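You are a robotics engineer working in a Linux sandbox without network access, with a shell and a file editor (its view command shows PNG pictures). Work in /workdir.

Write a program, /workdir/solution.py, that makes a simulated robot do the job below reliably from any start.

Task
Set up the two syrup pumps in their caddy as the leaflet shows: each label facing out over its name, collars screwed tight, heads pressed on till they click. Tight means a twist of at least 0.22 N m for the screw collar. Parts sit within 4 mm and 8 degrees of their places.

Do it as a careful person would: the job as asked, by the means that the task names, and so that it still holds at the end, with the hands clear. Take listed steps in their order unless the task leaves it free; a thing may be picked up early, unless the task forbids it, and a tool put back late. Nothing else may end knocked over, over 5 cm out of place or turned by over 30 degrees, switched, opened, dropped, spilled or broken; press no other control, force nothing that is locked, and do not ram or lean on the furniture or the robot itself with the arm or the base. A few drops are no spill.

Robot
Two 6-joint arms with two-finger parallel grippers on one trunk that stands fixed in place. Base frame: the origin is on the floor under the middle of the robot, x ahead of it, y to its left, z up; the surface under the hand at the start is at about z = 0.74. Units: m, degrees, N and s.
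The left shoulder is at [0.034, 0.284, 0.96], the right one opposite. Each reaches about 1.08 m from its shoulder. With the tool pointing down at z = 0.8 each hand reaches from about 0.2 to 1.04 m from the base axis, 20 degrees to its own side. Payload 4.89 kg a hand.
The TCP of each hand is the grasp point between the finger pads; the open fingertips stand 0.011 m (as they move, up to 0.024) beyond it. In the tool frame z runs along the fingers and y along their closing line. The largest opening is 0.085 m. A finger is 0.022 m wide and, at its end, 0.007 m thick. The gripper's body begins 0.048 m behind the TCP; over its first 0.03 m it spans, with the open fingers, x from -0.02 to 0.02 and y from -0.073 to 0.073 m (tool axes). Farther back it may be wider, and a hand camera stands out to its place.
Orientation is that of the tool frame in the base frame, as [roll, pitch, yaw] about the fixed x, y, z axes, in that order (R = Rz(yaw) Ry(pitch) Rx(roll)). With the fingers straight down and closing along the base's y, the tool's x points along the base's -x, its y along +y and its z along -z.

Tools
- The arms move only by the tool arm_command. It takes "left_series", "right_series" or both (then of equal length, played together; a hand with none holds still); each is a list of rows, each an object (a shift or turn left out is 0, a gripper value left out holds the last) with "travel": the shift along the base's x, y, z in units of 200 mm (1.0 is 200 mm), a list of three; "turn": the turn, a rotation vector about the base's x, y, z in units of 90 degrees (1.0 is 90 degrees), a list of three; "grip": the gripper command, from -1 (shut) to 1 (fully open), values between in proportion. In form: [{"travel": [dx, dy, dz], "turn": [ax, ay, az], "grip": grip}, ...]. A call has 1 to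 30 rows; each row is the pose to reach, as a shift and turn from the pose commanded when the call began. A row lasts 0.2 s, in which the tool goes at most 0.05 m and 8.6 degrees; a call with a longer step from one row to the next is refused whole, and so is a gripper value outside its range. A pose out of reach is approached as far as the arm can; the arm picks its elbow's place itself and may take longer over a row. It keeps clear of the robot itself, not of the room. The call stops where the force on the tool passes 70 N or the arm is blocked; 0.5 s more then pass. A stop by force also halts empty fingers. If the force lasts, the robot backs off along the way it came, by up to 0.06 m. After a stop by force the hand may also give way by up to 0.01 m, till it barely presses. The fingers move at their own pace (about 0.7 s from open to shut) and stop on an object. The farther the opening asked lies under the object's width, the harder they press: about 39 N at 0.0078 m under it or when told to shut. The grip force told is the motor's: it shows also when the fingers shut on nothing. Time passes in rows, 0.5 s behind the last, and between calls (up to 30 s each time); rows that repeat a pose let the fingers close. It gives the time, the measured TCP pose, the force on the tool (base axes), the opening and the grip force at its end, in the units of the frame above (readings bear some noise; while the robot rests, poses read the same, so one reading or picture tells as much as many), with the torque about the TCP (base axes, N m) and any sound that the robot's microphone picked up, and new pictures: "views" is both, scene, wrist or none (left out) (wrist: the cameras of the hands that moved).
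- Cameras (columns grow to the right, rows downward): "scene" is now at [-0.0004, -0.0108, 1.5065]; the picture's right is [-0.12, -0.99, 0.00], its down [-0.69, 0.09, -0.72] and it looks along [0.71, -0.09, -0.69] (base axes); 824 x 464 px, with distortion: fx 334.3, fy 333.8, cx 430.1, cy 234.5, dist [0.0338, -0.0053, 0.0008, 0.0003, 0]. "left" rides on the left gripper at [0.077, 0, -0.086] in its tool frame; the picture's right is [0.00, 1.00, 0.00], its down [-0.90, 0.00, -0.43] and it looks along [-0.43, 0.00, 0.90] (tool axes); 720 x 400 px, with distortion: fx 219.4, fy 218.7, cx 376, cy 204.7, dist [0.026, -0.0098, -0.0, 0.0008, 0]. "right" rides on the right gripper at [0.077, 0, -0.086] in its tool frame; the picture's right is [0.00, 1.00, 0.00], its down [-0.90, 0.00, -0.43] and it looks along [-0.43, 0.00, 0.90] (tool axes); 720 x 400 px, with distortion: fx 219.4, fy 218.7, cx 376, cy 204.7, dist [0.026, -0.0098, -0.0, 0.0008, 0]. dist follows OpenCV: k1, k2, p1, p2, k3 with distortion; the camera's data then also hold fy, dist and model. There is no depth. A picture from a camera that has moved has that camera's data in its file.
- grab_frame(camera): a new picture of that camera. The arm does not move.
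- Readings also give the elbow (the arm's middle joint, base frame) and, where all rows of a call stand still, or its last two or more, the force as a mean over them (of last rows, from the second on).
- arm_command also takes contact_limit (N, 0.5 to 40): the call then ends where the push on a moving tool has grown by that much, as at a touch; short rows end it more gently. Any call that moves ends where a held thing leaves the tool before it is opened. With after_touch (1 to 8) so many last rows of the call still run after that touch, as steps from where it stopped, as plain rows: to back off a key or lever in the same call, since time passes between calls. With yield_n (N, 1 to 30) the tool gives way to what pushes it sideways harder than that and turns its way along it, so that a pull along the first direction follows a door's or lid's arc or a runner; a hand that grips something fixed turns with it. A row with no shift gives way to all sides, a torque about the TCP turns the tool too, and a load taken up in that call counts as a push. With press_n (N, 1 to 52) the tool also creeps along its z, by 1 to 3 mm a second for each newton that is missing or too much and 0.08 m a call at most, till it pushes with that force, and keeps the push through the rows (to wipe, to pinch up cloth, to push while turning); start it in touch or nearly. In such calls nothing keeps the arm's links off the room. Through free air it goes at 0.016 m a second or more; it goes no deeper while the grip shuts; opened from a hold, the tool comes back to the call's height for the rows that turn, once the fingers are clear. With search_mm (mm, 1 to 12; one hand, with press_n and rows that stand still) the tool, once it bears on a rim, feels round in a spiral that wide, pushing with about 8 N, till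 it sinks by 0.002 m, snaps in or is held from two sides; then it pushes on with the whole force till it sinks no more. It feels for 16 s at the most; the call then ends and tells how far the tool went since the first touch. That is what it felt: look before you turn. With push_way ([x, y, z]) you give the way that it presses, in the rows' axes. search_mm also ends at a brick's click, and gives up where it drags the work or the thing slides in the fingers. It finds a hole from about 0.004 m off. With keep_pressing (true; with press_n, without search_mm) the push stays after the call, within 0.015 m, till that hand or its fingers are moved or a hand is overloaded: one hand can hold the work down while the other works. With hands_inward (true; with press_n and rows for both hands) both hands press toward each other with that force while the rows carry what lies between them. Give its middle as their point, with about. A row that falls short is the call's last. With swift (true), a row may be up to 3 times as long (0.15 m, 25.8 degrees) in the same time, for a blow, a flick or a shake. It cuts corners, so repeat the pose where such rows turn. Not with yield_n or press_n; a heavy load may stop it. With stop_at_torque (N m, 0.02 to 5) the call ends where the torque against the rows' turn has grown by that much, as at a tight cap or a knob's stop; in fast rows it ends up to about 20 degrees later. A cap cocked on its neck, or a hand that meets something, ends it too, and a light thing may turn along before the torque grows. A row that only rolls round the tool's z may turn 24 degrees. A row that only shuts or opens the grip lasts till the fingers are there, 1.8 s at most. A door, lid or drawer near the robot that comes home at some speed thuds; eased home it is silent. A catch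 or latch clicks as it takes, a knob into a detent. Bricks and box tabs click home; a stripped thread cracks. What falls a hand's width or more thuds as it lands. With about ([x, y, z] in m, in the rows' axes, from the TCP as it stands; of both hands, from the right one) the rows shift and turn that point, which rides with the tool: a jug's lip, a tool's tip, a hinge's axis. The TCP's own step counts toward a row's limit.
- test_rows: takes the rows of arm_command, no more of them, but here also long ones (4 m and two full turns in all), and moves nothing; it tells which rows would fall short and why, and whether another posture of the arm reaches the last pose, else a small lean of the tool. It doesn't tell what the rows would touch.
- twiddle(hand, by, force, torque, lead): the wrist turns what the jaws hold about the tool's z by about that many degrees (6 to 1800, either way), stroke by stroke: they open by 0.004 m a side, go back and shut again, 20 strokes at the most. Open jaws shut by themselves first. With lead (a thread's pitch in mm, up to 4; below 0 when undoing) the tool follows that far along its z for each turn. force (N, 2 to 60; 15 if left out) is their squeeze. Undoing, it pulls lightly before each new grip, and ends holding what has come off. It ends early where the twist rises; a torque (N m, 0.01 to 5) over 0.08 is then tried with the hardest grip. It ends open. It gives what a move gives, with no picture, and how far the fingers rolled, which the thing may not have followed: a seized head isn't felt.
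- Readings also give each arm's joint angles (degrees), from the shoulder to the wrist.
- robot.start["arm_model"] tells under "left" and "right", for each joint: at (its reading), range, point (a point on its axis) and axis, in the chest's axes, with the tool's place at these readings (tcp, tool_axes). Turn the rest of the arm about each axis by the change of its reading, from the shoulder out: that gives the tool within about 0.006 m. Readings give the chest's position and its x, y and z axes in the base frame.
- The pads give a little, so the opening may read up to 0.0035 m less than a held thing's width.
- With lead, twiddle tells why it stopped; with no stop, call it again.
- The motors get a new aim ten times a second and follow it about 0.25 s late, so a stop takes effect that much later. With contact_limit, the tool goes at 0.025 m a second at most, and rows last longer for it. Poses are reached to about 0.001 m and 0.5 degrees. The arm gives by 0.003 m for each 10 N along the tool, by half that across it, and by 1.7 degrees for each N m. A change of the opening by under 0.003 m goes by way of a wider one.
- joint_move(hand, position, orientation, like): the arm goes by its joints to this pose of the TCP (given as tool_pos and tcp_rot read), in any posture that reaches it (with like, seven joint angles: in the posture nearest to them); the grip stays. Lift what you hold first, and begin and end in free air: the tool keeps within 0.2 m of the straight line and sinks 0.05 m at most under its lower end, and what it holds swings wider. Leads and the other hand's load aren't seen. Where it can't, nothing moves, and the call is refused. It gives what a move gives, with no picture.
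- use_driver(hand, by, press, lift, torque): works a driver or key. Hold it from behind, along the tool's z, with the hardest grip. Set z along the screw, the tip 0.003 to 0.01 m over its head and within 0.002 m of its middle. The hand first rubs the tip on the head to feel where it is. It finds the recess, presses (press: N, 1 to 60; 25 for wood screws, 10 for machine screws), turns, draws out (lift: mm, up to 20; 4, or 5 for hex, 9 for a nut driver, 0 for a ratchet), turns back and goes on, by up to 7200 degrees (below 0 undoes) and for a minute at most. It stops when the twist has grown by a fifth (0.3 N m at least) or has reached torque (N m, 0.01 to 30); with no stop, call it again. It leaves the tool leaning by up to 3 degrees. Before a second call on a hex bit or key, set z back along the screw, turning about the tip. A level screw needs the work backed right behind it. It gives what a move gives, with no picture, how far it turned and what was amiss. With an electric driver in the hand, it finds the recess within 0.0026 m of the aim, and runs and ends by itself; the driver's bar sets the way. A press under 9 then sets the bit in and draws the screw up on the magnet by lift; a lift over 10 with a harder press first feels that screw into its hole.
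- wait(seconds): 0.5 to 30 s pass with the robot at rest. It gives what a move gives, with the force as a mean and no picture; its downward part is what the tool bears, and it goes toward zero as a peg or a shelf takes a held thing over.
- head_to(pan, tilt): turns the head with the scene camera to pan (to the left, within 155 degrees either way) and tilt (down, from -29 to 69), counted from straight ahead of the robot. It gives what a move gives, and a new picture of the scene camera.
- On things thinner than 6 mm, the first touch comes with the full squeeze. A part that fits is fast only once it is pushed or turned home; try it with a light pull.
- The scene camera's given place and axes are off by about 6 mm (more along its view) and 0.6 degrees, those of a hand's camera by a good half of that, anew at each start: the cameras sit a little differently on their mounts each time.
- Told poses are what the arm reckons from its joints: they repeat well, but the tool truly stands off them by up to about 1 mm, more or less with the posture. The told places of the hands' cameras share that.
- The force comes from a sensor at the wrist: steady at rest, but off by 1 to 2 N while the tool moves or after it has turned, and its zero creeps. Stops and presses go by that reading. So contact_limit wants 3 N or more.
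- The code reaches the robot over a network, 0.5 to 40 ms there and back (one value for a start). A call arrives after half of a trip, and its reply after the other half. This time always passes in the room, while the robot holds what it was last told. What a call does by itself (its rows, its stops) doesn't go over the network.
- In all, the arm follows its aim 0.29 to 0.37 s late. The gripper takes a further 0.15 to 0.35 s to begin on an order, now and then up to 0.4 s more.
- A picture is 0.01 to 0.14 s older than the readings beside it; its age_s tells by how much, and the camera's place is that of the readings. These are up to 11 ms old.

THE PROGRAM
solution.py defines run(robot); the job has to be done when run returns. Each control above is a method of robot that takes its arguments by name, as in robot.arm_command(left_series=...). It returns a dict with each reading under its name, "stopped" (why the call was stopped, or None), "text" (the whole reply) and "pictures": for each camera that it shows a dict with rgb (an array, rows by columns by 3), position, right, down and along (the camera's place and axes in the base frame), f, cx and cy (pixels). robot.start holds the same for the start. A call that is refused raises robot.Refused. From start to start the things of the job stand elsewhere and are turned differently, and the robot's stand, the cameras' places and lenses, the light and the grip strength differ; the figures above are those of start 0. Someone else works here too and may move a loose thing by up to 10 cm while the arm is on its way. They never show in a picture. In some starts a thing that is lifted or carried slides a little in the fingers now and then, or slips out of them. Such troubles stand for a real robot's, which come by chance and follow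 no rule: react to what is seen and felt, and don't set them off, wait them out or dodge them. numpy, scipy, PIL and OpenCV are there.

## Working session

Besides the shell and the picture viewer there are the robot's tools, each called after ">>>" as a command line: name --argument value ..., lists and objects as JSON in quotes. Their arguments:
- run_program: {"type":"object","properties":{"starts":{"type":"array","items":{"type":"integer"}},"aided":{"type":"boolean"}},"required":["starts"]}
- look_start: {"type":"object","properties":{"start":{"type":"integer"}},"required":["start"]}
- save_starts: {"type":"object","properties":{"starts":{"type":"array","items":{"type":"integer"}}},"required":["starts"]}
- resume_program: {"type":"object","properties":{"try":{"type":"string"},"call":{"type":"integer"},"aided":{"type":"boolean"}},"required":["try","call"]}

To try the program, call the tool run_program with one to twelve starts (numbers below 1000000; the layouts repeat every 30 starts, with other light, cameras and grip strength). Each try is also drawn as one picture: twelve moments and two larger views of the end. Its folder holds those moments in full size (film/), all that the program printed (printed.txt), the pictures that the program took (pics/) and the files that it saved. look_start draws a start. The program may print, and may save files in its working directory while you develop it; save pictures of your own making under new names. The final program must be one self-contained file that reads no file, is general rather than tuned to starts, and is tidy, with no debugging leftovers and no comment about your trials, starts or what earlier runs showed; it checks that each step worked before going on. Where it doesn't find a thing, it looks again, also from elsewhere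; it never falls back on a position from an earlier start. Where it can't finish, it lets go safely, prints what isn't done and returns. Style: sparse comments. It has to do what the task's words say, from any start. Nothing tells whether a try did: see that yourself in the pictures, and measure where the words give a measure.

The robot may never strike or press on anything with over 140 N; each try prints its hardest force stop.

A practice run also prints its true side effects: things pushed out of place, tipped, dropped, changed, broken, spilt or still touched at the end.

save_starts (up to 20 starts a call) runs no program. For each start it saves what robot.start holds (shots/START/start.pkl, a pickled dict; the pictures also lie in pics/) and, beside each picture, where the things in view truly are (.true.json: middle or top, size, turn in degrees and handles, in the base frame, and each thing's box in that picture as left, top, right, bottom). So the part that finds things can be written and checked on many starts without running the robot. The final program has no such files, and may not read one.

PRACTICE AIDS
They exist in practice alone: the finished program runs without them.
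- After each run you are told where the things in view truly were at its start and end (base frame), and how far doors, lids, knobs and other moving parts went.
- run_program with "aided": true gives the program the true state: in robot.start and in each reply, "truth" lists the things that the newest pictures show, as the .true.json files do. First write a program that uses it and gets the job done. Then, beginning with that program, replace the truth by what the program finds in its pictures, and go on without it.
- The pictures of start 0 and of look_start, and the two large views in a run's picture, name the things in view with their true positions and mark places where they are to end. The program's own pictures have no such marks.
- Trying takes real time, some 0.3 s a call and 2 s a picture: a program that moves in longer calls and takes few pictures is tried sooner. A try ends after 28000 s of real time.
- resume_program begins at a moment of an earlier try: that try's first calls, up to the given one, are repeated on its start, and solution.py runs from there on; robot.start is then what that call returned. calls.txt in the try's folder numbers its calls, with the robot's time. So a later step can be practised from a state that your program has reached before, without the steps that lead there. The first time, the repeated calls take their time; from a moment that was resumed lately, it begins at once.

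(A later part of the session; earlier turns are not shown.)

```bash
cd /workdir && cat src/h_job.py
```

```text
# ---------------------------------------------------------------- the job

STEPS = ([("catcher", "caddy")] + [(bottle, "caddy") for bottle in POCKETS]
         + list(itertools.product(("barrel", "plunger", "collar", "head"), POCKETS)))
TAPS = [spin(Z * angle)[:3, 0] * size for size, angles in ((1, (0, 180, 60, 240, 120, 300)),
                                                             (1.75, (30, 210, 90, 270, 150, 330))) for angle in angles]
PITCH, TIGHT = 0.003, 0.36
ON_SEAT = freedom((X, 1.5), (Y, 1.5), (Z, 3, ON_THE_SPOT))


class Job(Table):

    def fitted(self, kind, support):
        return next((part for part in self.things
                     if part.kind == kind and part.support and part.support.kind == support), None)

    def open_steps(self):
        return [step for step in STEPS if not (self.fitted(*step) and self.fitted(*step).home)]

    def guides(self, support):
        """The things that show where the next part goes."""
        support = self.one(support)
        return [support] if support.kind == "caddy" else self.load(support)[-2:] or [support]

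    def seat(self, kind, support):
        """The pose in which a part comes to rest."""
        caddy = self.one("caddy")
        if support == "caddy":
            return caddy.pose @ self.pockets.get(kind, TRAY)
        turn = wrap(yaw_of(self.one(support).pose) - yaw_of(caddy.pose)) / 2
        seat = caddy.pose @ self.pockets[support] @ at(z=FITTINGS[kind].height) @ spin(Z * turn)
        seat[:2, 3] = self.guides(support)[-1].pose[:2, 3]
        return seat

    def seats(self, kind, support):
        return alike(kind, self.seat(kind, support))

    def spot(self, thing, views):
        """A part that was lost over its seat may have fallen onto it."""
        sightings, (kind, support) = [super().spot(thing, views)], self.open_steps()[0]
        if thing.kind == kind and thing.pose is not None and self.loose("caddy"):
            seated = thing.moved(self.seat(kind, support))
            if norm((seated.centre - thing.centre)[:2]) < 0.03:
                seated, quality, _ = fit(seated, nearest_views(seated, views), self.others(thing), ON_SEAT)
                seated.support = self.one(support)
                sightings.append((0.75 * quality / USUAL[kind], seated))
        return max(sightings, key=lambda sighting: sighting[0])

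    def plan(self, part, support, rooms):
        picks = picks_of(part, GRASPS[part.kind], rooms)
        return plan_move(part, picks, self.seats(part.kind, support), rise_of(part), rooms)

    def in_the_way(self, thing, poses, margin):
        """Loose parts that the thing would meet in these poses."""
        return [part for part in self.loose()
                if part is not thing and Room([part]).clearance(thing.solids, np.array(poses)).min() < margin]

    def grasp(self, part, move):
        opening, lift = move.grasp.width + SLACK, lift_of(part)
        near = raised(part.pose @ move.grasp.pose, lift)
        for reach in (2, 0.94, 0.88, 0.82):
            with contextlib.suppress(NoWay):
                self.travel(move.hand, drawn_in(move.hand, near, max(0.93, near[2, 3] + 0.04), reach), opening)
                self.expect(part, self.look())
                break
        self.travel(move.hand, raised(part.pose @ move.grasp.pose, lift), opening)
        self.expect(part, self.look(), 2)
        arm, tool = self.arm, part.pose @ move.grasp.pose
        arm.move(raised(tool, lift - 0.005))
        touched = arm.feel(tool, 0.004) and apart(arm.pose, tool) > 0.003
        if touched or not arm.take(part, move.grasp):
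            arm.grip(opening)
            arm.move(raised(tool, lift))
            raise Astray(f"the fingers missed the {part.kind}", part)
        part.support, part.doubts = None, 0
        self.things.remove(part)

    def pick(self, part, move):
        self.grasp(part, move)
        self.arm.move(raised(self.arm.aim, lift_of(part)), 0.012)

    def check_hold(self):
        """A look that also finds how far the held part has slid down in the fingers, or a barrel has swung."""
        arm, view = self.arm, self.look()
        held, view.held = arm.part.moved(arm.pose @ arm.first_hold), []
        ways = [(Z, 5), (Z, 1, ON_THE_SPOT)]
        if held.kind == "barrel":
            across, lever = arm.pose[:3, 1], held.centre - carry(arm.pose, Z * 0.018)
            ways = [(Z, 2.5), (across, 5, lever), (np.cross(across, held.pose[:3, 2]), 0.7, lever)]
        slid, quality, _ = fit(held, [view], self.things, freedom((X, 0.6), (Y, 0.6), *ways), 20)
        if quality > 0.5 * USUAL[held.kind]:
            arm.hold = inv(arm.pose) @ slid.pose
        view.held = [arm.held]
        return view

    def carry_over(self, goals, rise, spare=0.002):
        """Brings the held part over the easiest of these poses and gives its number."""
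        arm = self.arm
        tools = np.reshape(goals, (-1, 4, 4)) @ inv(arm.hold)
        costs = strain(arm.hand, raised(tools, spare), rise - spare, arm.width + SLACK, self.room(arm.hand))
        costs += [0.0005 * norm(turn_between(arm.aim, tool)) for tool in tools]
        for k in np.argsort(costs)[:min(8, np.isfinite(costs).sum())]:
            with contextlib.suppress(NoWay):
                self.travel(arm.hand, raised(tools[k], rise))
                return k
        raise NoWay(f"the {arm.part.kind} can't be brought there as it is held")

    def put_down(self, places=None):
        arm = self.arm
        places = places or [pose for place in free_places(arm.held, self.room(arm.hand), self.edge)[:100]
                            for pose in alike(arm.part.kind, place)]
        place = places[self.carry_over(places, 0.04, 0.008)]
        self.check_hold()
        tool = place @ inv(arm.hold)
        arm.move(raised(tool, 0.018))
        arm.feel(raised(tool, -0.003), 0.002)
        part = arm.let_go().moved(place)
        self.things.append(part)
        arm.move(raised(arm.aim, 0.04), 0.015)
        self.expect(part, self.look())
        return part

    def set_aside(self, part, support=None, keep_free=()):
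        """Puts a part down in the open; with a support, so that it can be fitted from there. False where it can't."""
        if self.uncover(part):
            return True
        rooms, moves = self.rooms(part), []
        picks = picks_of(part, GRASPS[part.kind] + SPARE_GRASPS.get(part.kind, []), rooms)
        places = picks and free_places(part, Room(self.others(part) + self.clutter + list(keep_free)), self.edge)
        for place in places[:40]:
            move = plan_move(part, picks[:60], alike(part.kind, place), 0.04, rooms)
            onward = move and (self.plan(part.moved(place), support, rooms) if support else move)
            if onward:
                moves.append((move.cost + onward.cost + 0.03 * len(moves), move))
            if len(moves) > 5:
                break
        if moves:
            move = min(moves, key=lambda each: each[0])[1]
            self.pick(part, move)
            self.put_down([move.goal])
        return bool(moves)

    def uncover(self, thing):
        """Takes off a part that lies on the thing, if there is one."""
        over = [part for part in self.in_the_way(thing, [raised(thing.pose, h) for h in (0.008, 0.02)], -0.002)
                if part.kind == "barrel" and part.centre[2] > thing.pose[2, 3]]
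        return any(self.set_aside(part) for part in over if thing.kind != "barrel" or part.centre[2] > thing.centre[2])

    def draw_caddy_near(self):
        """Slides the caddy within easy reach; False while there is more to do."""
        caddy, = self.need("caddy")
        if caddy.home:
            return True
        goal = caddy_place(caddy, self.others(caddy, *self.loose(), *self.load(caddy)) + self.clutter, self.loose())
        if goal is None:
            caddy.home = True
            return True
        for part in self.in_the_way(caddy, [caddy.pose, blend(caddy.pose, goal, 0.5), goal], 0.006):
            if self.set_aside(part, keep_free=[caddy.moved(goal)]):
                return False
        load = self.load(caddy)
        rooms = self.rooms(caddy)
        move = plan_move(caddy, picks_of(caddy, GRASPS["caddy"], rooms), [goal], lift_of(caddy), rooms)
        if move:
            self.grasp(caddy, move)
            self.things.append(caddy)
            self.arm.part = None
            self.arm.move(goal @ inv(caddy.pose) @ self.arm.aim, 0.005, 2)
            for thing in load + [caddy]:
                thing.pose = goal @ inv(caddy.pose) @ thing.pose
            self.arm.let_go()
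            self.arm.move(raised(self.arm.aim, lift_of(caddy)))
            caddy.home = True
            self.expect(caddy, self.arm.look(), 4)
        caddy.home = True
        return True

    def fetch(self, kind, support):
        """Picks up a part so that it can be fitted, or else makes that easier."""
        parts = self.need(kind)
        seat = self.seat(kind, support)
        for part in self.in_the_way(parts[0], [seat, raised(seat, 0.02)], 0.002):
            if self.set_aside(part):
                return
        plans = [(move, part) for part in parts if (move := self.plan(part, support, self.rooms(part)))]
        if plans:
            move, part = min(plans, key=lambda plan: plan[0].cost)
            if not self.uncover(part):
                self.pick(part, move)
        elif not any(self.set_aside(part, support) for part in parts):
            crowd = sorted(((norm(other.centre - part.centre), other) for part in parts for other in self.loose()
                            if other not in parts), key=lambda each: each[0])
            if not any(self.set_aside(other) for distance, other in crowd if distance < 0.15):
                raise Astray(f"no hand can bring the {kind} to its place", *parts)

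    def lower(self, seat):
        """Lowers the held part until its seat bears it, tapping round on a rim. False where it does not get there."""
        arm = self.arm
        fitting, tool = FITTINGS[arm.part.kind], seat @ inv(arm.hold)
        arm.move(raised(tool, (fitting.depth + fitting.slack) * MM))
        level, offsets = np.inf, [np.zeros(3)]
        while offsets:
            offset = offsets.pop(0)
            if level < np.inf:
                arm.play([raised(arm.aim, 0.003), shift(offset) @ raised(tool, (level + 3) * MM)])
            if not arm.feel(shift(offset) @ raised(tool, -(fitting.slack + 3) * MM), 0.002):
                return False
            height = (arm.pose[2, 3] - tool[2, 3]) / MM
            if height < fitting.slack:
                return True
            if 70 < height < 110:
                return False  # a barrel's tube has gone down beside the neck
            if height < level - 2.5:
                play = 0.005 if height > 70 else 0.0012 if fitting.height > 50 else 0.002
                level, offsets = height, [offset + tap * play for tap in TAPS]
        return False

    def insert(self, kind, support):
        arm, guides = self.arm, self.guides(support)
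        for _ in range(2):
            number = self.carry_over(self.seats(kind, support), rise_of(arm.part))
            height, view = arm.aim[2, 3], self.check_hold()
            if support == "caddy":
                self.expect(guides[0], view)
            elif kind != "barrel":
                self.refit(guides, [view], ON_SEAT[:, :2])
            arm.sounds = ""
            if self.lower(self.seats(kind, support)[number]) or (kind == "head" and arm.clicked):
                return
            arm.move(raised(arm.aim, height - arm.aim[2, 3]), 0.01)
        self.lost.append(self.one("caddy"))
        raise NoWay(f"the {kind} does not go in")

    def settle(self, kind, support):
        """Brings the held part home from its seat, lets go of it and checks it."""
        arm, seat = self.arm, self.seat(kind, support)
        home = raised(seat, -FITTINGS[kind].travel * MM)
        part, arm.part = arm.held, None
        part.support = self.one(support)
        self.things.append(part)
        try:
            if kind == "collar":
                self.screw(part, home)
            if kind == "head":
                self.press(part, home)
        finally:
            arm.grip(arm.width + SLACK)
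            arm.move(raised(arm.aim, 0.035), 0.015)
        part.pose, part.home = home, kind in ("collar", "head")
        self.confirm(part, [arm.look()])

    def confirm(self, part, views):
        """Looks whether a part is in its place, a bottle with its label and a head with its spout to the front."""
        if not (self.refit([part], views, ON_SEAT) or self.refit([part], self.look_round(part), ON_SEAT) or part.home):
            part.support = None
            raise Astray(f"the {part.kind} does not show in its place", part)
        if part.kind in POCKETS:
            self.read(part, views)
        askew = abs(wrap(yaw_of(part.pose) - yaw_of(self.one("caddy").pose)))
        if part.kind in POCKETS and askew > 45:
            part.support = None
            raise Trouble(f"the label of the {part.kind} does not face out")
        part.home = part.kind != "head" or askew < 6

    def press(self, head, home):
        """Turns the spout to the front and presses the head down till it clicks."""
        arm = self.arm
        arm.move(spin_about(head.pose[:3, 3], Z * wrap(yaw_of(home) - yaw_of(head.pose))) @ arm.aim, degrees=3)
        if head.pose[2, 3] < home[2, 3] + 0.002:
            return
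        for _ in range(16):
            arm.move(raised(arm.aim, -0.0015))
            if arm.clicked:
                return
            if arm.reading("force")[2] > 30:
                break
        raise Trouble("the head does not click")

    def stroke_range(self, collar, depth):
        """How far the hand can turn back and on about the collar, in degrees."""
        arm = self.arm
        limits = []
        for angles in (np.arange(10, 121, 10), -np.arange(10, 121, 10)):
            poses = np.array([spin_about(collar.centre, Z * angle) @ raised(arm.aim, -depth) for angle in angles])
            costs = strain(arm.hand, poses, depth, arm.width + SLACK, self.room(arm.hand, collar))
            limits.append(max(5, 10 * np.argmin(np.r_[costs < 2.5, False])))
        return np.array(limits) * [1, -1] * min(1, 120 / sum(limits))

    def screw(self, collar, home):
        """Runs the collar down in light strokes, then twists it tight with a firm grip."""
        arm = self.arm
        base, start, depth = arm.aim, collar.pose, collar.pose[2, 3] - home[2, 3]
        back, on = self.stroke_range(collar, depth)
        angle = sunk = 0.0

        def pose_at(angle, sunk):
            return raised(spin_about(start[:3, 3], Z * angle) @ base, -min(sunk, depth))

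        def regrip(opening):
            arm.grip(arm.width + 0.008)
            way = [pose_at(a, sunk) for a in np.linspace(angle, back, 2 + int(abs(back - angle) / 20))[1:]]
            arm.play(way + way[-1:] * 3, [None] * (len(way) + 1) + [opening], swift=True)

        for _ in range(int((depth + 0.006) / PITCH * 360 / (back - on)) + 1):
            regrip(arm.width - 0.0035)
            steps = np.linspace(0, back - on, 2 + int((back - on) / 8))[1:]
            stopped = arm.play([pose_at(back - step, sunk + step / 360 * PITCH) for step in steps], stop_at_torque=0.15)
            angle = turn_between(base, arm.aim)[2]
            sunk += (back - angle) / 360 * PITCH
            collar.pose = raised(start, -min(sunk, depth))
            if stopped and sunk > depth - 0.003:
                regrip(0)
                slack = arm.twist(start[:3, 3])
                for angle in np.arange(back, max(on, back - 36), -1.5)[1:]:
                    arm.play([pose_at(angle, sunk)] * 3)
                    if arm.twist(start[:3, 3]) - slack > TIGHT:
                        return
        raise Trouble("the collar does not come tight")

    def advance(self, kind, support):
        """Does the next bit of work on a step."""
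        self.find_lost()
        part = self.fitted(kind, support)
        if part and not FITTINGS[kind].travel:
            self.confirm(part, [])
        elif part:
            for move in picks_of(part, GRASPS[kind], self.rooms(part))[:1]:
                self.grasp(part, move)
                self.settle(kind, support)
        elif self.arm.part:
            self.deliver(kind, support)
        elif self.draw_caddy_near():
            self.fetch(kind, support)

    def deliver(self, kind, support):
        """Fits the held part, or puts it down to begin anew with it."""
        try:
            if self.arm.part.kind != kind:
                raise NoWay("another part comes first")
            self.insert(kind, support)
        except NoWay as reason:
            raise Astray(str(reason), self.put_down()) from reason
        self.settle(kind, support)

    def work(self):
        self.explore()
        tries = collections.Counter()
        while (steps := self.open_steps()) and tries[steps[0]] < 14:
            tries[steps[0]] += 1
            try:
                self.advance(*steps[0])
            except Trouble as trouble:
                print(trouble)
                self.lost += [thing for thing in getattr(trouble, "things", ()) if thing not in self.lost]

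    def leave(self):
        """Puts down what is still held and takes the hands away."""
        for _ in range(3):
            with contextlib.suppress(Trouble):
                if self.arm.part:
                    self.put_down()
                return self.park()


def run(robot):
    job = Job(robot)
    try:
        job.work()
    except Trouble as trouble:
        print(trouble)
    job.leave()
    for kind, support in job.open_steps():
        print(f"not done: {kind} on {support}")
```

```bash
cd /workdir && cat src/g_table.py; cat ed.py tt.sh
```

```text
# ---------------------------------------------------------------- keeping track of the table

# Poses for an overview: x, y toward the hand's own side, yaw and outward lean.
SURVEY = ((0.56, 0.33, 0, 0), (0.56, 0.09, 0, 0), (0.66, 0.02, 75, 0), (0.82, 0.05, 0, 8),
          (0.88, 0.10, 150, 24), (0.90, 0.36, 90, 18), (0.80, 0.34, 0, 4))


def leaning(hand, place, yaw, lean):
    outward = unit((place - MOUNT * mirror(hand)) * [1, 1, 0])
    return shift(place) @ spin(np.cross(outward, Z) * lean) @ pointing(yaw)


class Table:
    """Where the things are, and the arms that look at them. One arm works at a time; the other is parked."""

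    def __init__(self, robot):
        self.arms = {hand: Arm(robot, hand) for hand in HANDS}
        self.arm = self.arms["left"]
        self.things, self.lost, self.clutter, self.carving = [], [], [], Clutter()
        self.edge, self.pockets = AREA[0, 0], POCKETS

    def one(self, kind):
        return next(thing for thing in self.things if thing.kind == kind)

    def others(self, *things):
        return [thing for thing in self.things if thing not in things]

    def loose(self, *kinds):
        return [thing for thing in self.things if thing.kind in (kinds or FITTINGS) and not thing.support]

    def load(self, thing):
        """All that has been fitted onto a thing."""
        return [each for part in self.things if part.support is thing for each in (part, *self.load(part))]

    def room(self, hand, *without):
        idle = [Thing("hand", arm.parking, gripper(85)[-3:]) for arm in self.arms.values() if arm.hand != hand]
        return Room(self.others(*without) + self.clutter + idle)

    def rooms(self, *without):
        return {hand: self.room(hand, *without) for hand in HANDS}

    def travel(self, hand, pose, opening=None):
        if self.arm.hand != hand:
            self.park()
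        arm = self.arm = self.arms[hand]
        path = route(hand, arm.aim, pose, laden(max(arm.opening, opening or 0), arm.part, arm.hold), self.room(hand))
        if not path:
            raise NoWay(f"the {hand} hand has no clear way")
        arm.play(path, [opening])

    def park(self):
        self.travel(self.arm.hand, self.arm.parking)

    def survey(self):
        views = []
        for hand in sorted(HANDS, key=lambda hand: hand != self.arm.hand)[:1 if self.arm.part else 2]:
            for x, y, yaw, lean in SURVEY:
                with contextlib.suppress(NoWay):
                    self.travel(hand, leaning(hand, np.array([x, y * SIDE[hand], 1.01]), -SIDE[hand] * yaw, lean))
                    views.append(self.arm.look())
        return views

    def look_from(self, point, heading, distance=0.13):
        """A picture of the point from that side of it, in a list that is empty where no camera gets there."""
        eye = np.r_[(point + spin(Z * heading)[:3, 0] * distance)[:2], 1.08]
        options = []
        for arm in [self.arm] if self.arm.part else self.arms.values():
            poses = np.array([leaning(arm.hand, eye, yaw, lean) @ shift(-CAMERA[:3, 3])
                              for yaw in range(0, 360, 20) for lean in (0, 15, 30)])
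            sight = unit((inv(poses @ CAMERA) @ np.r_[point, 1])[:, :3])
            costs = (strain(arm.hand, poses, 0, arm.opening, self.room(arm.hand)) + 0.7 * (arm is not self.arm)
                     + 3 * ramp(np.abs(sight[:, 0]), 0.2, 0.8) ** 2 + 3 * ramp(np.abs(sight[:, 1] + 0.2), 0.1, 0.45) ** 2)
            options += [(cost, arm.hand, pose) for cost, pose in zip(costs, poses) if cost < 3]
        for _, hand, pose in sorted(options, key=lambda option: option[0])[:5]:
            with contextlib.suppress(NoWay):
                self.travel(hand, pose)
                return [self.arm.look()]
        return []

    def look_round(self, thing):
        point = np.r_[thing.centre[:2], TABLE]
        return [view for heading in (180, 90, 0, 270) for view in self.look_from(point, heading, 0.09)]

    def explore(self):
        """Finds everything from the start."""
        views = {hand: [arm.view()] for hand, arm in self.arms.items()}
        self.park()
        self.arm = self.arms["right"]
        for view in self.survey():
            views[min(HANDS, key=lambda hand: distance_from(hand, view.tool[:3, 3]))].append(view)
        for hand, arm in self.arms.items():
            arm.mount = find_mount(views[hand])
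            for view in views[hand]:
                view.mount = arm.mount
        views = views["right"] + views["left"]
        for kind in RESTS:
            count = COUNTS.get(kind, 1)
            found = [thing for score, thing in search(kind, RESTS[kind][:1], views, self.things, 4 * count) if score > 0.5]
            self.things += found[:count]
            self.lost += [Thing(kind, None) for _ in range(count - len(found))]
        self.edge = table_edge(views, self.things)
        self.carve(views)
        for thing in self.things:
            self.read(thing, views)

    def carve(self, views):
        for view in views:
            self.carving.add(view, self.things)
        self.clutter = self.carving.boxes(self.things, self.edge)

    def read(self, thing, views):
        """Finds the label of a bottle or the names on the caddy."""
        views, others = list(views), self.others(thing)
        if thing.kind == "caddy" and not self.load(thing):
            for aside in (0, 50, -50):
                if abs(plate_vote(thing, views, others)) < 0.15:
                    views += self.look_from(thing.centre, yaw_of(thing.pose) - 90 + aside)
            self.pockets = dict(zip(POCKETS, list(POCKETS.values())[::-1 if plate_vote(thing, views, others) < -0.05 else 1]))
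        if thing.kind in POCKETS:
            votes = label_votes(thing, views, others)
            for side in np.argsort(-votes):
                if votes.max() < 0.15 and np.sort(votes)[-2] > -0.3:
                    views += self.look_from(thing.centre, yaw_of(thing.pose) - 90 + 90 * side)
                    votes = label_votes(thing, views, others)
            thing.pose = thing.pose @ spin(Z * 90 * votes.argmax())

    def look(self):
        """A picture from where the hand is, which has to show the things nearby in their places."""
        view, missing = self.arm.look(), []
        for thing in self.things:
            if thing.support or thing.kind == "leaflet" or thing.doubts > 1 or norm(view.eye - thing.centre) > 0.33:
                continue
            others = self.others(thing)
            points = carry(thing.pose, np.concatenate([solid.skin for solid in thing.outlined]))
            if view.sees(points + unit(view.eye - points) * MM, thing, others).mean() > 0.3:
                _, quality, seen = fit(thing, [view], others, lying_freedom(thing, 2), 6)
                missing += [thing] * bool(seen > 10 and quality < 0.3 * USUAL[thing.kind])
        if missing:
            raise Astray(f"the {missing[0].kind} is not where it was", *missing)
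        return view

    def refit(self, things, views, ways, least=0.45, reach=10):
        """Corrects the poses of things that move as one; False where the views don't show them there."""
        first = things[0]
        group, quality, _ = fit(as_one(things), views, self.others(*things), ways, reach)
        if quality < least * min(USUAL[thing.kind] for thing in things):
            return False
        change = group.pose @ inv(first.pose)
        for thing in {*things, *self.load(first)}:
            thing.pose = change @ thing.pose
        return True

    def expect(self, thing, view, mm=3.0):
        """Corrects the pose of a thing on the table, which the view has to show unless a search has just found it there."""
        if not self.refit([thing], [view], lying_freedom(thing, mm), 0.55, 10 + 4 * (mm > 3)) and not thing.doubts:
            raise Astray(f"the {thing.kind} does not show where it should be", thing)

    def spot(self, thing, views):
        """The score of the best sighting of a thing, and the thing as it is seen there."""
        load = self.load(thing)
        found = views and search(thing.kind, RESTS[thing.kind], views, self.others(thing, *self.lost, *load),
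                                 solids=load and as_one([thing, *load]).solids)
        return (found[0][0] * (1.3 if load else 1), found[0][1]) if found else (0.0, None)

    def find(self, thing):
        """Looks round the thing's last place, then all over the table, and closely at what turns up."""
        views = [] if thing.pose is None else self.look_round(thing)
        score, found = self.spot(thing, views)
        if score < 0.62 or norm((found.centre - thing.centre)[:2]) > 0.16:
            if score < 0.62:
                views += self.survey()
                found = self.spot(thing, views)[1]
            views += self.look_round(found) if found else []
            score, found = self.spot(thing, views)
        if score < 0.47:
            self.things = self.things if self.load(thing) else self.others(thing)
            return False
        if thing.pose is not None:
            thing.doubts = (thing.doubts + 1) * (norm(found.centre - thing.centre) < 0.004)
            thing.home &= norm(found.centre - thing.centre) < 0.02
            for part in self.load(thing):
                part.pose = found.pose @ inv(thing.pose) @ part.pose
        thing.pose, thing.support = found.pose, found.support
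        self.things = self.others(thing) + [thing]
        self.carve(views)
        self.read(thing, views)
        return True

    def find_lost(self):
        while self.lost:
            self.find(self.lost[0])
            self.lost.pop(0)

    def need(self, kind):
        """The loose things of a kind, looked for again where none is known."""
        if not self.loose(kind) and not self.find(Thing(kind, None)):
            raise Trouble(f"the {kind} is nowhere to be seen")
        return self.loose(kind)
def sub(p,*pairs):
    p='/workdir/src/'+[f for f in __import__('os').listdir('/workdir/src') if f.startswith(p+'_')][0] if len(p)==1 else p
    s=open(p).read()
    for a,b in zip(pairs[::2],pairs[1::2]):
        if isinstance(a,tuple):
            i=s.index(a[0]); j=s.index(a[1],i+1) if a[1] else len(s); s=s[:i]+b+s[j:]
        else:
            assert s.count(a)==1,(s.count(a),a); s=s.replace(a,b)
    open(p,'w').write(s)
# usage: tt.sh run from to [grep -v pattern]
awk -v a=$2 -v b=$3 '$1>=a && $1<=b' /workdir/runs/$1/trace.txt | grep -v "${4:-zzzz}" | sed 's/  */ /g; s/check_hold/hold/; s/fit refit/re/; s/moved //; s/fit //; s/\[ /[/g; s/ \]/]/g; s/: the force on the tool change.*/ TOUCH/' | cut -c1-170
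```

```bash
cd /workdir && cat src/a_geometry.py src/e_plan.py
```

```text
"""Sets up two syrup pumps in their caddy, in the order of the leaflet."""
import collections
import contextlib
import copy
import functools
import itertools

import cv2
import numpy as np
from scipy import fft, ndimage
from scipy.spatial.transform import Rotation

TABLE = 0.74
X, Y, Z = np.eye(3)
ON_THE_SPOT = np.zeros(3)
HANDS = ("right", "left")
SIDE = {"right": -1.0, "left": 1.0}


class Trouble(Exception):
    """A step did not work."""


class NoWay(Trouble):
    """The arm has no way to do a move, and has not begun it."""


# ---------------------------------------------------------------- geometry

def norm(v):
    return np.linalg.norm(v, axis=-1)


def unit(v):
    return v / np.maximum(norm(v), 1e-12)[..., None]


def wrap(degrees):
    return (degrees + 180.0) % 360.0 - 180.0


def shift(offset):
    pose = np.eye(4)
    pose[:3, 3] = offset
    return pose


def spin(rotvec):
    """Pose turned by a rotation vector in degrees."""
    pose = np.eye(4)
    pose[:3, :3] = cv2.Rodrigues(np.radians(np.asarray(rotvec, float)))[0]
    return pose


def spin_about(point, rotvec):
    return shift(point) @ spin(rotvec) @ shift(-np.asarray(point))


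def on_table(x, y, yaw):
    return shift([x, y, TABLE]) @ spin(Z * yaw)


def inv(pose):
    return np.linalg.inv(pose)


def carry(pose, points):
    return np.asarray(points) @ pose[:3, :3].T + pose[:3, 3]


def turn_between(a, b):
    return np.degrees(cv2.Rodrigues(b[:3, :3] @ a[:3, :3].T)[0][:, 0])


def apart(a, b):
    return norm(a[:3, 3] - b[:3, 3])


def yaw_of(pose):
    return np.degrees(np.arctan2(pose[1, 0], pose[0, 0]))


def tilt_of(pose):
    return np.degrees(np.arccos(np.clip(pose[2, 2], -1, 1)))


def blend(a, b, share):
    pose = spin(turn_between(a, b) * share) @ a
    pose[:3, 3] = a[:3, 3] + (b[:3, 3] - a[:3, 3]) * share
    return pose


def line(a, b, step=0.04, degrees=8.0):
    count = int(max(1, np.ceil(apart(a, b) / step), np.ceil(norm(turn_between(a, b)) / degrees)))
    return [blend(a, b, (k + 1) / count) for k in range(count)]


DOWN = spin(Y * 180)


def pointing(yaw, tilt=0.0, roll=0.0):
    """Tool turned down; a positive tilt lowers its camera."""
    return spin(Z * yaw) @ spin(X * roll) @ spin(-Y * tilt) @ DOWN


# ---------------------------------------------------------------- the arms

MOUNT = np.array([0.06, -0.42, 0.96])
UPPER_ARM, FOREARM, OFFSET, WRIST, TOOL = 0.425, 0.392, 0.134, 0.1, 0.242
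JOINT_LOW = np.array([-70, -40, 12, -45, 15, -170])
JOINT_HIGH = np.array([70, 105, 150, 260, 165, 170])
FULL_OPENING = 0.085


def mirror(hand):
    return np.array([1.0, -SIDE[hand], 1.0])


def distance_from(hand, point):
    return norm((np.asarray(point) - MOUNT * mirror(hand))[..., :2])


def solve_arm(hand, poses):
    """Joint angles (NaN out of reach) and the corner points of the arm, from the wrist inward."""
    flip = mirror(hand)
    poses = np.asarray(poses).reshape(-1, 4, 4)
    tool_x, tool_z = poses[:, :3, 0] * flip, poses[:, :3, 2] * flip
    wrist = poses[:, :3, 3] * flip - TOOL * tool_z - MOUNT
    with np.errstate(invalid="ignore"):
        q1 = np.arctan2(wrist[:, 1], wrist[:, 0]) - np.arcsin(OFFSET / norm(wrist[:, :2]))
        out = np.stack([np.cos(q1), np.sin(q1), 0 * q1], 1)
        across = np.cross(Z, out)
        pitch = np.arctan2(-(tool_z * out).sum(1), -tool_z[:, 2])
        link = out * np.cos(pitch)[:, None] - Z * np.sin(pitch)[:, None]
        end = wrist - WRIST * link - OFFSET * across
        q3 = np.arccos(((end ** 2).sum(1) - UPPER_ARM ** 2 - FOREARM ** 2) / (2 * UPPER_ARM * FOREARM))
        q2 = (np.arctan2((end * out).sum(1), end[:, 2])
              - np.arctan2(FOREARM * np.sin(q3), UPPER_ARM + FOREARM * np.cos(q3)))
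        q5 = np.arccos((tool_z * across).sum(1))
        q6 = np.arctan2(-(np.cross(tool_z, link) * tool_x).sum(1), -(link * tool_x).sum(1))
        joints = np.degrees(np.stack([q1, q2, q3, q2 + q3 - pitch, q5, q6], 1))
        joints[~((joints >= JOINT_LOW) & (joints <= JOINT_HIGH)).all(1)] = np.nan
    elbow = UPPER_ARM * (out * np.sin(q2)[:, None] + Z * np.cos(q2)[:, None])
    corners = np.stack([wrist, wrist - WRIST * link, end, elbow], 1)
    return joints, (corners + MOUNT) * flip


def fingertip(opening):
    """How far the fingertips stand beyond the TCP."""
    return np.sqrt(0.0571 ** 2 - (opening / 2 - 0.005) ** 2) - 0.032


# ---------------------------------------------------------------- planning

ALL_ROUND = range(0, 360, 15)
TILTS = (0, -15, 15, -30, 30, -45, 45)
SLACK = 0.012
POCKETS = {"lime": at(-50, 30, 8), "mango": at(50, 30, 8)}
TRAY = at(0, -31, 8)
# For each part, in mm: how high over the foot of its bottle it comes to rest, how far it has then sunk in,
# how far off that height it may be felt, and how much farther it is screwed or pressed. Then the turns that leave it the same.
Fitting = collections.namedtuple("Fitting", "height depth slack travel turns")
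FITTINGS = {"catcher": Fitting(0, 37, 3, 0, (0, 180)), "lime": Fitting(0, 37, 10, 0, [0]), "mango": Fitting(0, 37, 10, 0, [0]),
            "barrel": Fitting(14, 118, 9, 0, ALL_ROUND), "plunger": Fitting(92, 56, 10, 0, ALL_ROUND),
            "collar": Fitting(128, 56, 4, 9, ALL_ROUND), "head": Fitting(179, 6, 3, 7, [0])}
Grasp = collections.namedtuple("Grasp", "pose width cost")
Move = collections.namedtuple("Move", "cost hand grasp goal")


def grasps(width, low, yaws, tilts, beyond=7.0, cost=0.0, frame=at()):
    """Tool poses in a part's frame that close across its axis, with the pads' lowest corner at this height (mm)."""
    found = []
    for yaw, tilt in itertools.product(yaws, tilts):
        lean = np.sin(np.radians(tilt))
        pose = frame @ spin(Z * yaw) @ at(beyond * lean, 0, low + 11 * abs(lean)) @ pointing(0, tilt)
        found.append(Grasp(pose @ shift(-Z * fingertip(width * MM)), width * MM,
                           cost + abs(tilt) / 60 + 0.3 * (tilt < 0)))
    return found


GRASPS = {
    "caddy": grasps(42, 22, (90, 270), TILTS, frame=at(y=20)),
    "catcher": grasps(54, 6.5, (0, 180), (0, -8, 8, -20, 20)),
    "lime": grasps(30.5, 112, ALL_ROUND, TILTS),
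    "mango": grasps(30.5, 112, ALL_ROUND, TILTS),
    "barrel": (grasps(21, 122.5, ALL_ROUND, (45, -45), 9, -0.7) + grasps(21, 122.5, ALL_ROUND, (45, -45), cost=-0.3)
               + grasps(21, 122.5, ALL_ROUND, (30, 60, -60, -75))),
    "plunger": grasps(10, 61, ALL_ROUND, TILTS) + grasps(10, 61, (90, 270), (45, 60, -60), beyond=-4, cost=1),
    "collar": grasps(39.5, 4, ALL_ROUND, [0]) + grasps(39.5, 3, ALL_ROUND, TILTS[1:], cost=0.7),
    "head": grasps(30, 3.5, (60, 75, 90, 105, 120, 240, 255, 270, 285, 300), TILTS),
}
# These serve only to put a part down elsewhere.
SPARE_GRASPS = {
    "barrel": [grasp for width, low in ((21, 93), (21, 76), (21, 123), (7.6, 40), (7.6, 20))
               for grasp in grasps(width, low, ALL_ROUND, (90, -90, 70, -70, 110, -110, 130, -130), min(7, width / 2),
                                   cost=abs(low - 90) / 30 - 1.5)],
    "head": grasps(7.5, 0, ALL_ROUND, (90, -90, 70, -70, 110, -110), 4, frame=at(0, -22, 17) @ spin(X * 90)),
    "catcher": [grasp for x in (-30, 30) for grasp in grasps(54, 4, (0, 180), TILTS, cost=1, frame=at(x))],
}


def raised(poses, height):
    return shift(Z * height) @ poses


class Room:
    """The things to keep clear of."""

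    def __init__(self, things):
        solids = [(thing.pose @ solid.pose, solid.half, solid.corner) for thing in things for solid in thing.solids]
        frames, self.half, self.corner = map(np.array, zip(*solids))
        self.into = inv(frames)[:, :3]

    def distances(self, points):
        local = (self.into[..., :3] @ points.T).transpose(2, 0, 1) + self.into[..., 3]
        return outside(local, self.half, self.corner)

    def clearance(self, solids, poses, enough=0.025):
        """For each pose, the least distance of these solids from the things, up to enough."""
        least = np.full(len(poses), enough)
        for solid in solids:
            near = self.distances((poses @ solid.pose[:, 3])[:, :3]) < norm(solid.half) + least[:, None]
            pose, other = np.nonzero(near & (least > -0.003)[:, None])
            frames = self.into[other] @ poses[pose]
            points = solid.skin @ frames[..., :3].transpose(0, 2, 1) + frames[:, None, :, 3]
            np.minimum.at(least, pose, outside(points, self.half[other, None], self.corner[other, None]).min(1))
        return least

    def arm_clearance(self, corners):
        points = np.concatenate([corners[:, :3], (corners[:, :-1] * 2 + corners[:, 1:]) / 3], 1)
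        distances = np.minimum(self.distances(points.reshape(-1, 3)).min(1), points[..., 2].ravel() - TABLE)
        return distances.reshape(points.shape[:2]).min(1) - 0.06


def headroom(solids, poses):
    corners = np.concatenate([solid.corners for solid in solids])
    return (poses[:, 2, :3] @ corners.T).min(1) + poses[:, 2, 3] - TABLE


def strain(hand, poses, rise, opening, room):
    """How awkward it is to come down to each pose from that far over it; infinite where it can't be done."""
    solids = gripper(round(opening / MM))
    fingers, body = solids[:4], solids[4:]
    cost = np.zeros(len(poses))
    for height in (0, rise, min(rise / 2, 0.03)):
        here = raised(poses, height)
        joints, corners = solve_arm(hand, here)
        cost[np.isnan(joints[:, 0]) | (headroom(fingers, here) < 0.0015)] = np.inf
        fine = np.flatnonzero(np.isfinite(cost))
        if not len(fine):
            break
        here, joints = here[fine], joints[fine]
        near = room.clearance(fingers, here, 0.008)
        far = np.min([room.clearance(body, here), headroom(body, here), room.arm_clearance(corners[fine])], 0)
        total = (ramp(joints[:, 2], 35, 12) ** 2 + ramp(abs(joints[:, 5]), 145, 170) + ramp(abs(joints[:, 4] - 90), 50, 75)
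                 + ramp(near, 0.008, 0.0) + 3 * ramp(far, 0.025, 0.0) ** 2)
        cost[fine] = np.where((near < 0.0005) | (far < 0.002), np.inf, np.maximum(cost[fine], total))
    return cost


def sweeps(start, end):
    """The two ways to turn from one pose to another while going straight; what is upright stays so."""
    quaternion = Rotation.from_matrix(end[:3, :3] @ start[:3, :3].T).as_quat()
    yaw = wrap(2 * np.degrees(np.arctan2(quaternion[2], quaternion[3])))
    for turn in (yaw, yaw - np.copysign(360, yaw))[:1 + (abs(yaw) > 10)]:
        unturned = spin_about(end[:3, 3], -Z * turn) @ end
        count = int(1 + max(apart(start, end) / 0.04, np.hypot(turn, norm(turn_between(start, unturned))) / 7.6))
        steps = [(blend(start, unturned, share), share) for share in np.arange(1, count + 1) / count]
        yield [spin_about(pose[:3, 3], Z * turn * share) @ pose for pose, share in steps]


def drawn_in(hand, pose, height, reach):
    place = pose[:3, 3]
    inward = (MOUNT * mirror(hand) - place) * [1, 1, 0]
    return shift(unit(inward) * max(0.0, norm(inward) - reach) + Z * max(0.0, height - place[2])) @ pose


def passable(hand, path, solids, room):
    """Whether the arm can follow the path, with more room to spare the farther it gets from its ends."""
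    joints = solve_arm(hand, path)[0]
    if np.isnan(joints[1:]).any() or np.nanmax(np.abs(np.diff(joints, axis=0)), initial=0) > 35:
        return False
    path = np.array([pose for a, b in zip(path, path[1:]) for pose in (a, blend(a, b, 0.5))] + path[-1:])
    clear = np.fmin(np.minimum(room.clearance(solids, path), headroom(solids, path)),
                    room.arm_clearance(solve_arm(hand, path)[1]))
    wanted = [min(clear[end], 0.005) - MM + 0.2 * norm(path[:, :2, 3] - path[end, :2, 3]) for end in (0, -1)]
    return (clear >= np.minimum(np.min(wanted, 0), 0.02)).all()


def route(hand, start, end, solids, room):
    """Poses that lead from start to end clear of the room, or None."""
    top = max(start[2, 3], end[2, 3])
    heights = [top, top + 0.03] + [height for height in (0.95, 1.0, 1.05, 1.11) if height > top + 0.05]
    for height, reach in [(0, 2), *itertools.product(heights, (2, 0.84, 0.76, 0.66, 0.56))]:
        first, last = (drawn_in(hand, pose, height, reach) for pose in (start, end))
        if np.isnan(solve_arm(hand, [first, last] if height else [last])[0]).any():
            continue
        for middle in sweeps(first, last):
            path = line(start, first) + [first] + middle + [last] + line(last, end) if height else middle
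            if passable(hand, [start] + path, solids, room):
                return path
    return None


def laden(opening, part=None, hold=None):
    """The solids of a hand and of the part that it holds, in the tool frame."""
    return gripper(round(opening / MM)) + ([solid.moved(hold) for solid in part.solids] if part else [])


def lift_of(part):
    return 0.055 if part.kind == "plunger" else 0.045


def rise_of(part):
    return FITTINGS[part.kind].depth * MM + 0.02


def alike(kind, pose):
    """The poses in which a part looks the same as in this one."""
    return [pose @ spin(Z * turn) for turn in FITTINGS[kind].turns]


def picks_of(part, choices, rooms):
    """The ways to take hold of the part, the easiest first."""
    picks = []
    for (hand, room), width in itertools.product(rooms.items(), {grasp.width for grasp in choices}):
        options = [grasp for grasp in choices if grasp.width == width]
        costs = strain(hand, part.pose @ [grasp.pose for grasp in options], lift_of(part), width + SLACK, room)
        picks += [Move(cost + grasp.cost, hand, grasp, None) for cost, grasp in zip(costs, options) if cost < np.inf]
    return sorted(picks, key=lambda pick: pick.cost)


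def plan_move(part, picks, goals, rise, rooms):
    """The easiest way to bring the part to one of the goals after one of the picks, or None."""
    moves = []
    for (hand, room), width in itertools.product(rooms.items(), {pick.grasp.width for pick in picks}):
        pairs = [(pick, goal) for pick in picks if (pick.hand, pick.grasp.width) == (hand, width) for goal in goals]
        if pairs:
            tools = np.round([goal @ pick.grasp.pose for pick, goal in pairs], 5) + 0.0
            tools, index = np.unique(tools, axis=0, return_inverse=True)
            ends = strain(hand, tools, rise, width + SLACK, room)[index.ravel()]
            moves += [Move(pick.cost + end + 0.05 * norm(goal[:3, 0] - part.pose[:3, 0]), hand, pick.grasp, goal)
                      for (pick, goal), end in zip(pairs, ends) if end < np.inf]
    for move in sorted(moves, key=lambda move: move.cost)[:12]:
        start, end = raised(part.pose @ move.grasp.pose, lift_of(part)), raised(move.goal @ move.grasp.pose, rise)
        if route(move.hand, start, end, laden(move.grasp.width, part, inv(move.grasp.pose)), rooms[move.hand]):
            return move
    return None


def free_places(part, room, table_edge):
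    """Poses in which the part could be put down, the roomy and near ones first."""
    rest = RESTS[part.kind][part.kind == "plunger"][0]
    rest = shift(-Thing(part.kind, rest).centre * [1, 1, 0]) @ rest
    spots = np.array(list(itertools.product(np.arange(table_edge + 0.05, 0.93, 0.03), np.arange(-0.33, 0.34, 0.03),
                                            [TABLE + 0.004])))
    spots = spots[room.distances(spots).min(1) > 0.03]
    poses = np.array([on_table(x, y, yaw) @ rest for x, y, _ in spots
                      for yaw in range(0, 360, 360 if part.kind == "collar" else 45)]).reshape(-1, 4, 4)
    corners = np.concatenate([solid.corners for solid in part.solids])
    clear = np.minimum(room.clearance(part.solids, poses, 0.05),
                       (poses[:, 0, :3] @ corners.T).min(1) + poses[:, 0, 3] - table_edge)
    far = np.max([distance_from(hand, poses[:, :3, 3]) for hand in HANDS], 0)
    merit = clear - 0.03 * norm(poses[:, :3, 3] - part.centre) - 0.3 * np.maximum(far - 0.85, 0)
    return [poses[k] for k in np.argsort(-merit) if clear[k] > 0.012]


def caddy_place(caddy, fixed, loose):
    """The nearest pose of the caddy in which an upright hand reaches both pockets and the tray."""
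    options = []
    for distance, heading, turn in itertools.product((0, 0.015, 0.03, 0.044, 0.07, 0.1, 0.14), range(100, 261, 20),
                                                     (0, -12, 12, -25, 25)):
        step = spin(Z * heading)[:3, 0] * distance
        cost = 0.03 * bool(distance or turn) + 0.5 * distance + 0.0004 * abs(turn) + 0.3 * (distance > 0.045)
        options.append((cost, shift(step) @ caddy.pose @ spin(Z * turn)))
    costs, poses = map(np.array, zip(*options))
    for seat, easy, limit in [(TRAY, 0.895, 0.91)] + [(pocket, 0.89, 0.95) for pocket in POCKETS.values()]:
        distance = np.min([distance_from(hand, (poses @ seat)[:, :3, 3]) for hand in HANDS], 0)
        costs += 2 * np.maximum(distance - easy, 0) + (distance > limit)
    moving = np.array([apart(pose, caddy.pose) + norm(turn_between(pose, caddy.pose)) > 1e-4 for pose in poses])
    halfway = np.array([blend(caddy.pose, pose, 0.5) for pose in poses])
    for things, price in [(fixed, 10.0)] + [([thing], 0.06) for thing in loose]:
        clear = np.min([Room(things).clearance(caddy.solids[:1], way, 0.01) for way in (poses, halfway)], 0)
        costs += price * moving * (clear < 0.008)
    return poses[costs.argmin()] if moving[costs.argmin()] else None
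```

```bash
cd /workdir && for s in 63 69 75; do echo == $s; grep -n "TROUBLE" runs/015_start$s/trace.txt | head -2; n=$(grep "TROUBLE" runs/015_start$s/trace.txt | head -1 | cut -d' ' -f1); bash tt.sh 015_start$s $((n-3)) $n | head -12; done
```

```text
== 63
168:116 TROUBLE row 1 steps farther than a row can; nothing moved
172:117 TROUBLE row 1 steps farther than a row can; nothing moved
113 . settle/grip l 269.1 [836.9 -20.4 900.2] F [0. -0.1 0.3] T [-0.02, 0.06, 0.02] g 32.4 0.0 
114 . settle/move l 270.4 [836.9 -20.5 934.5] F [0. -0.5 -0.8] T [0.05, -0.1, 0.06] g 32.4 0.0 
115 . settle/look l 271.3 [837. -20.5 934.7] F [0.3 -0.4 -0.3] T [0.02, -0.04, 0.06] g 32.4 0.0 
115 re barrel q 0.63 seen 42 [-0.1 0.3 0.] [0. 0. -0.4] err [-0.8 0.4 0.] yaw -1 tilt 0.0/0
115 ADVANCE barrel mango t=271.3
115 GRASP barrel@[851. 299. 753.] left 0.2 tilt 70 t=271.3
116 . grasp/travel l 277.1 [641.6 116.4 935.1] F [0.9 -0.3 -0.5] T [0.04, 0.01, 0.1] g 32.4 0.0 
116 TROUBLE row 1 steps farther than a row can; nothing moved
116 ADVANCE barrel mango t=277.1
116 GRASP barrel@[851. 299. 753.] left 0.2 tilt 70 t=277.1
== 69
159:111 TROUBLE row 1 steps farther than a row can; nothing moved
163:112 TROUBLE row 1 steps farther than a row can; nothing moved
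108 . settle/grip l 249.8 [855.6 11.1 900.6] F [-0.1 0.1 -0.3] T [0.02, -0.04, -0.02] g 32.8 0.0 
109 . settle/move l 251.1 [855.6 11. 935.4] F [-0.5 0.1 -0.7] T [0.03, -0.11, -0.07] g 32.8 0.0 
110 . settle/look l 252.0 [855.6 11. 935.6] F [-0.6 -0.2 -0.3] T [0.01, -0.07, -0.03] g 32.8 0.1 
110 re barrel q 0.69 seen 40 [0.5 -0.1 0.] [0. 0. 0.] err [-0.1 0.2 0.] yaw 173 tilt 0.0/0
110 ADVANCE barrel mango t=252.0
110 GRASP barrel@[980. 114. 751.] left 1.4 tilt 110 t=252.0
111 . grasp/travel l 261.3 [647.9 122.5 935.8] F [0. 0.5 -0.3] T [0.01, -0.05, -0.05] g 32.8 0.1 
111 TROUBLE row 1 steps farther than a row can; nothing moved
111 ADVANCE barrel mango t=261.3
111 GRASP barrel@[980. 114. 751.] left 1.4 tilt 110 t=261.3
== 75
190:131 TROUBLE row 1 steps farther than a row can; nothing moved
194:132 TROUBLE row 1 steps farther than a row can; nothing moved
128 . settle/grip l 280.5 [881.1 117.7 901.] F [0.1 0.1 0.3] T [-0.02, 0.03, 0.0] g 32.4 0.1 
129 . settle/move l 281.8 [880.9 117.6 935.7] F [-0.1 0.1 -0.9] T [0.06, -0.12, -0.04] g 32.4 0.0 
130 . settle/look l 282.6 [880.9 117.6 935.6] F [0. 0.5 -1.] T [0.06, -0.11, -0.07] g 32.4 0.1 
130 re barrel q 0.69 seen 41 [-0.1 0.4 0.] [0. 0. 0.] err [-0.3 0.5 0.] yaw 150 tilt 0.0/0
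130 ADVANCE barrel mango t=282.6
130 GRASP barrel@[925. 308. 751.] left 2.3 tilt 110 t=282.6
131 . grasp/travel l 288.1 [681.5 199.1 935.6] F [0.4 -0.6 -0.2] T [0.05, -0.01, 0.1] g 32.4 0.2 
131 TROUBLE row 1 steps farther than a row can; nothing moved
131 ADVANCE barrel mango t=288.1
131 GRASP barrel@[925. 308. 751.] left 2.3 tilt 110 t=288.1
```

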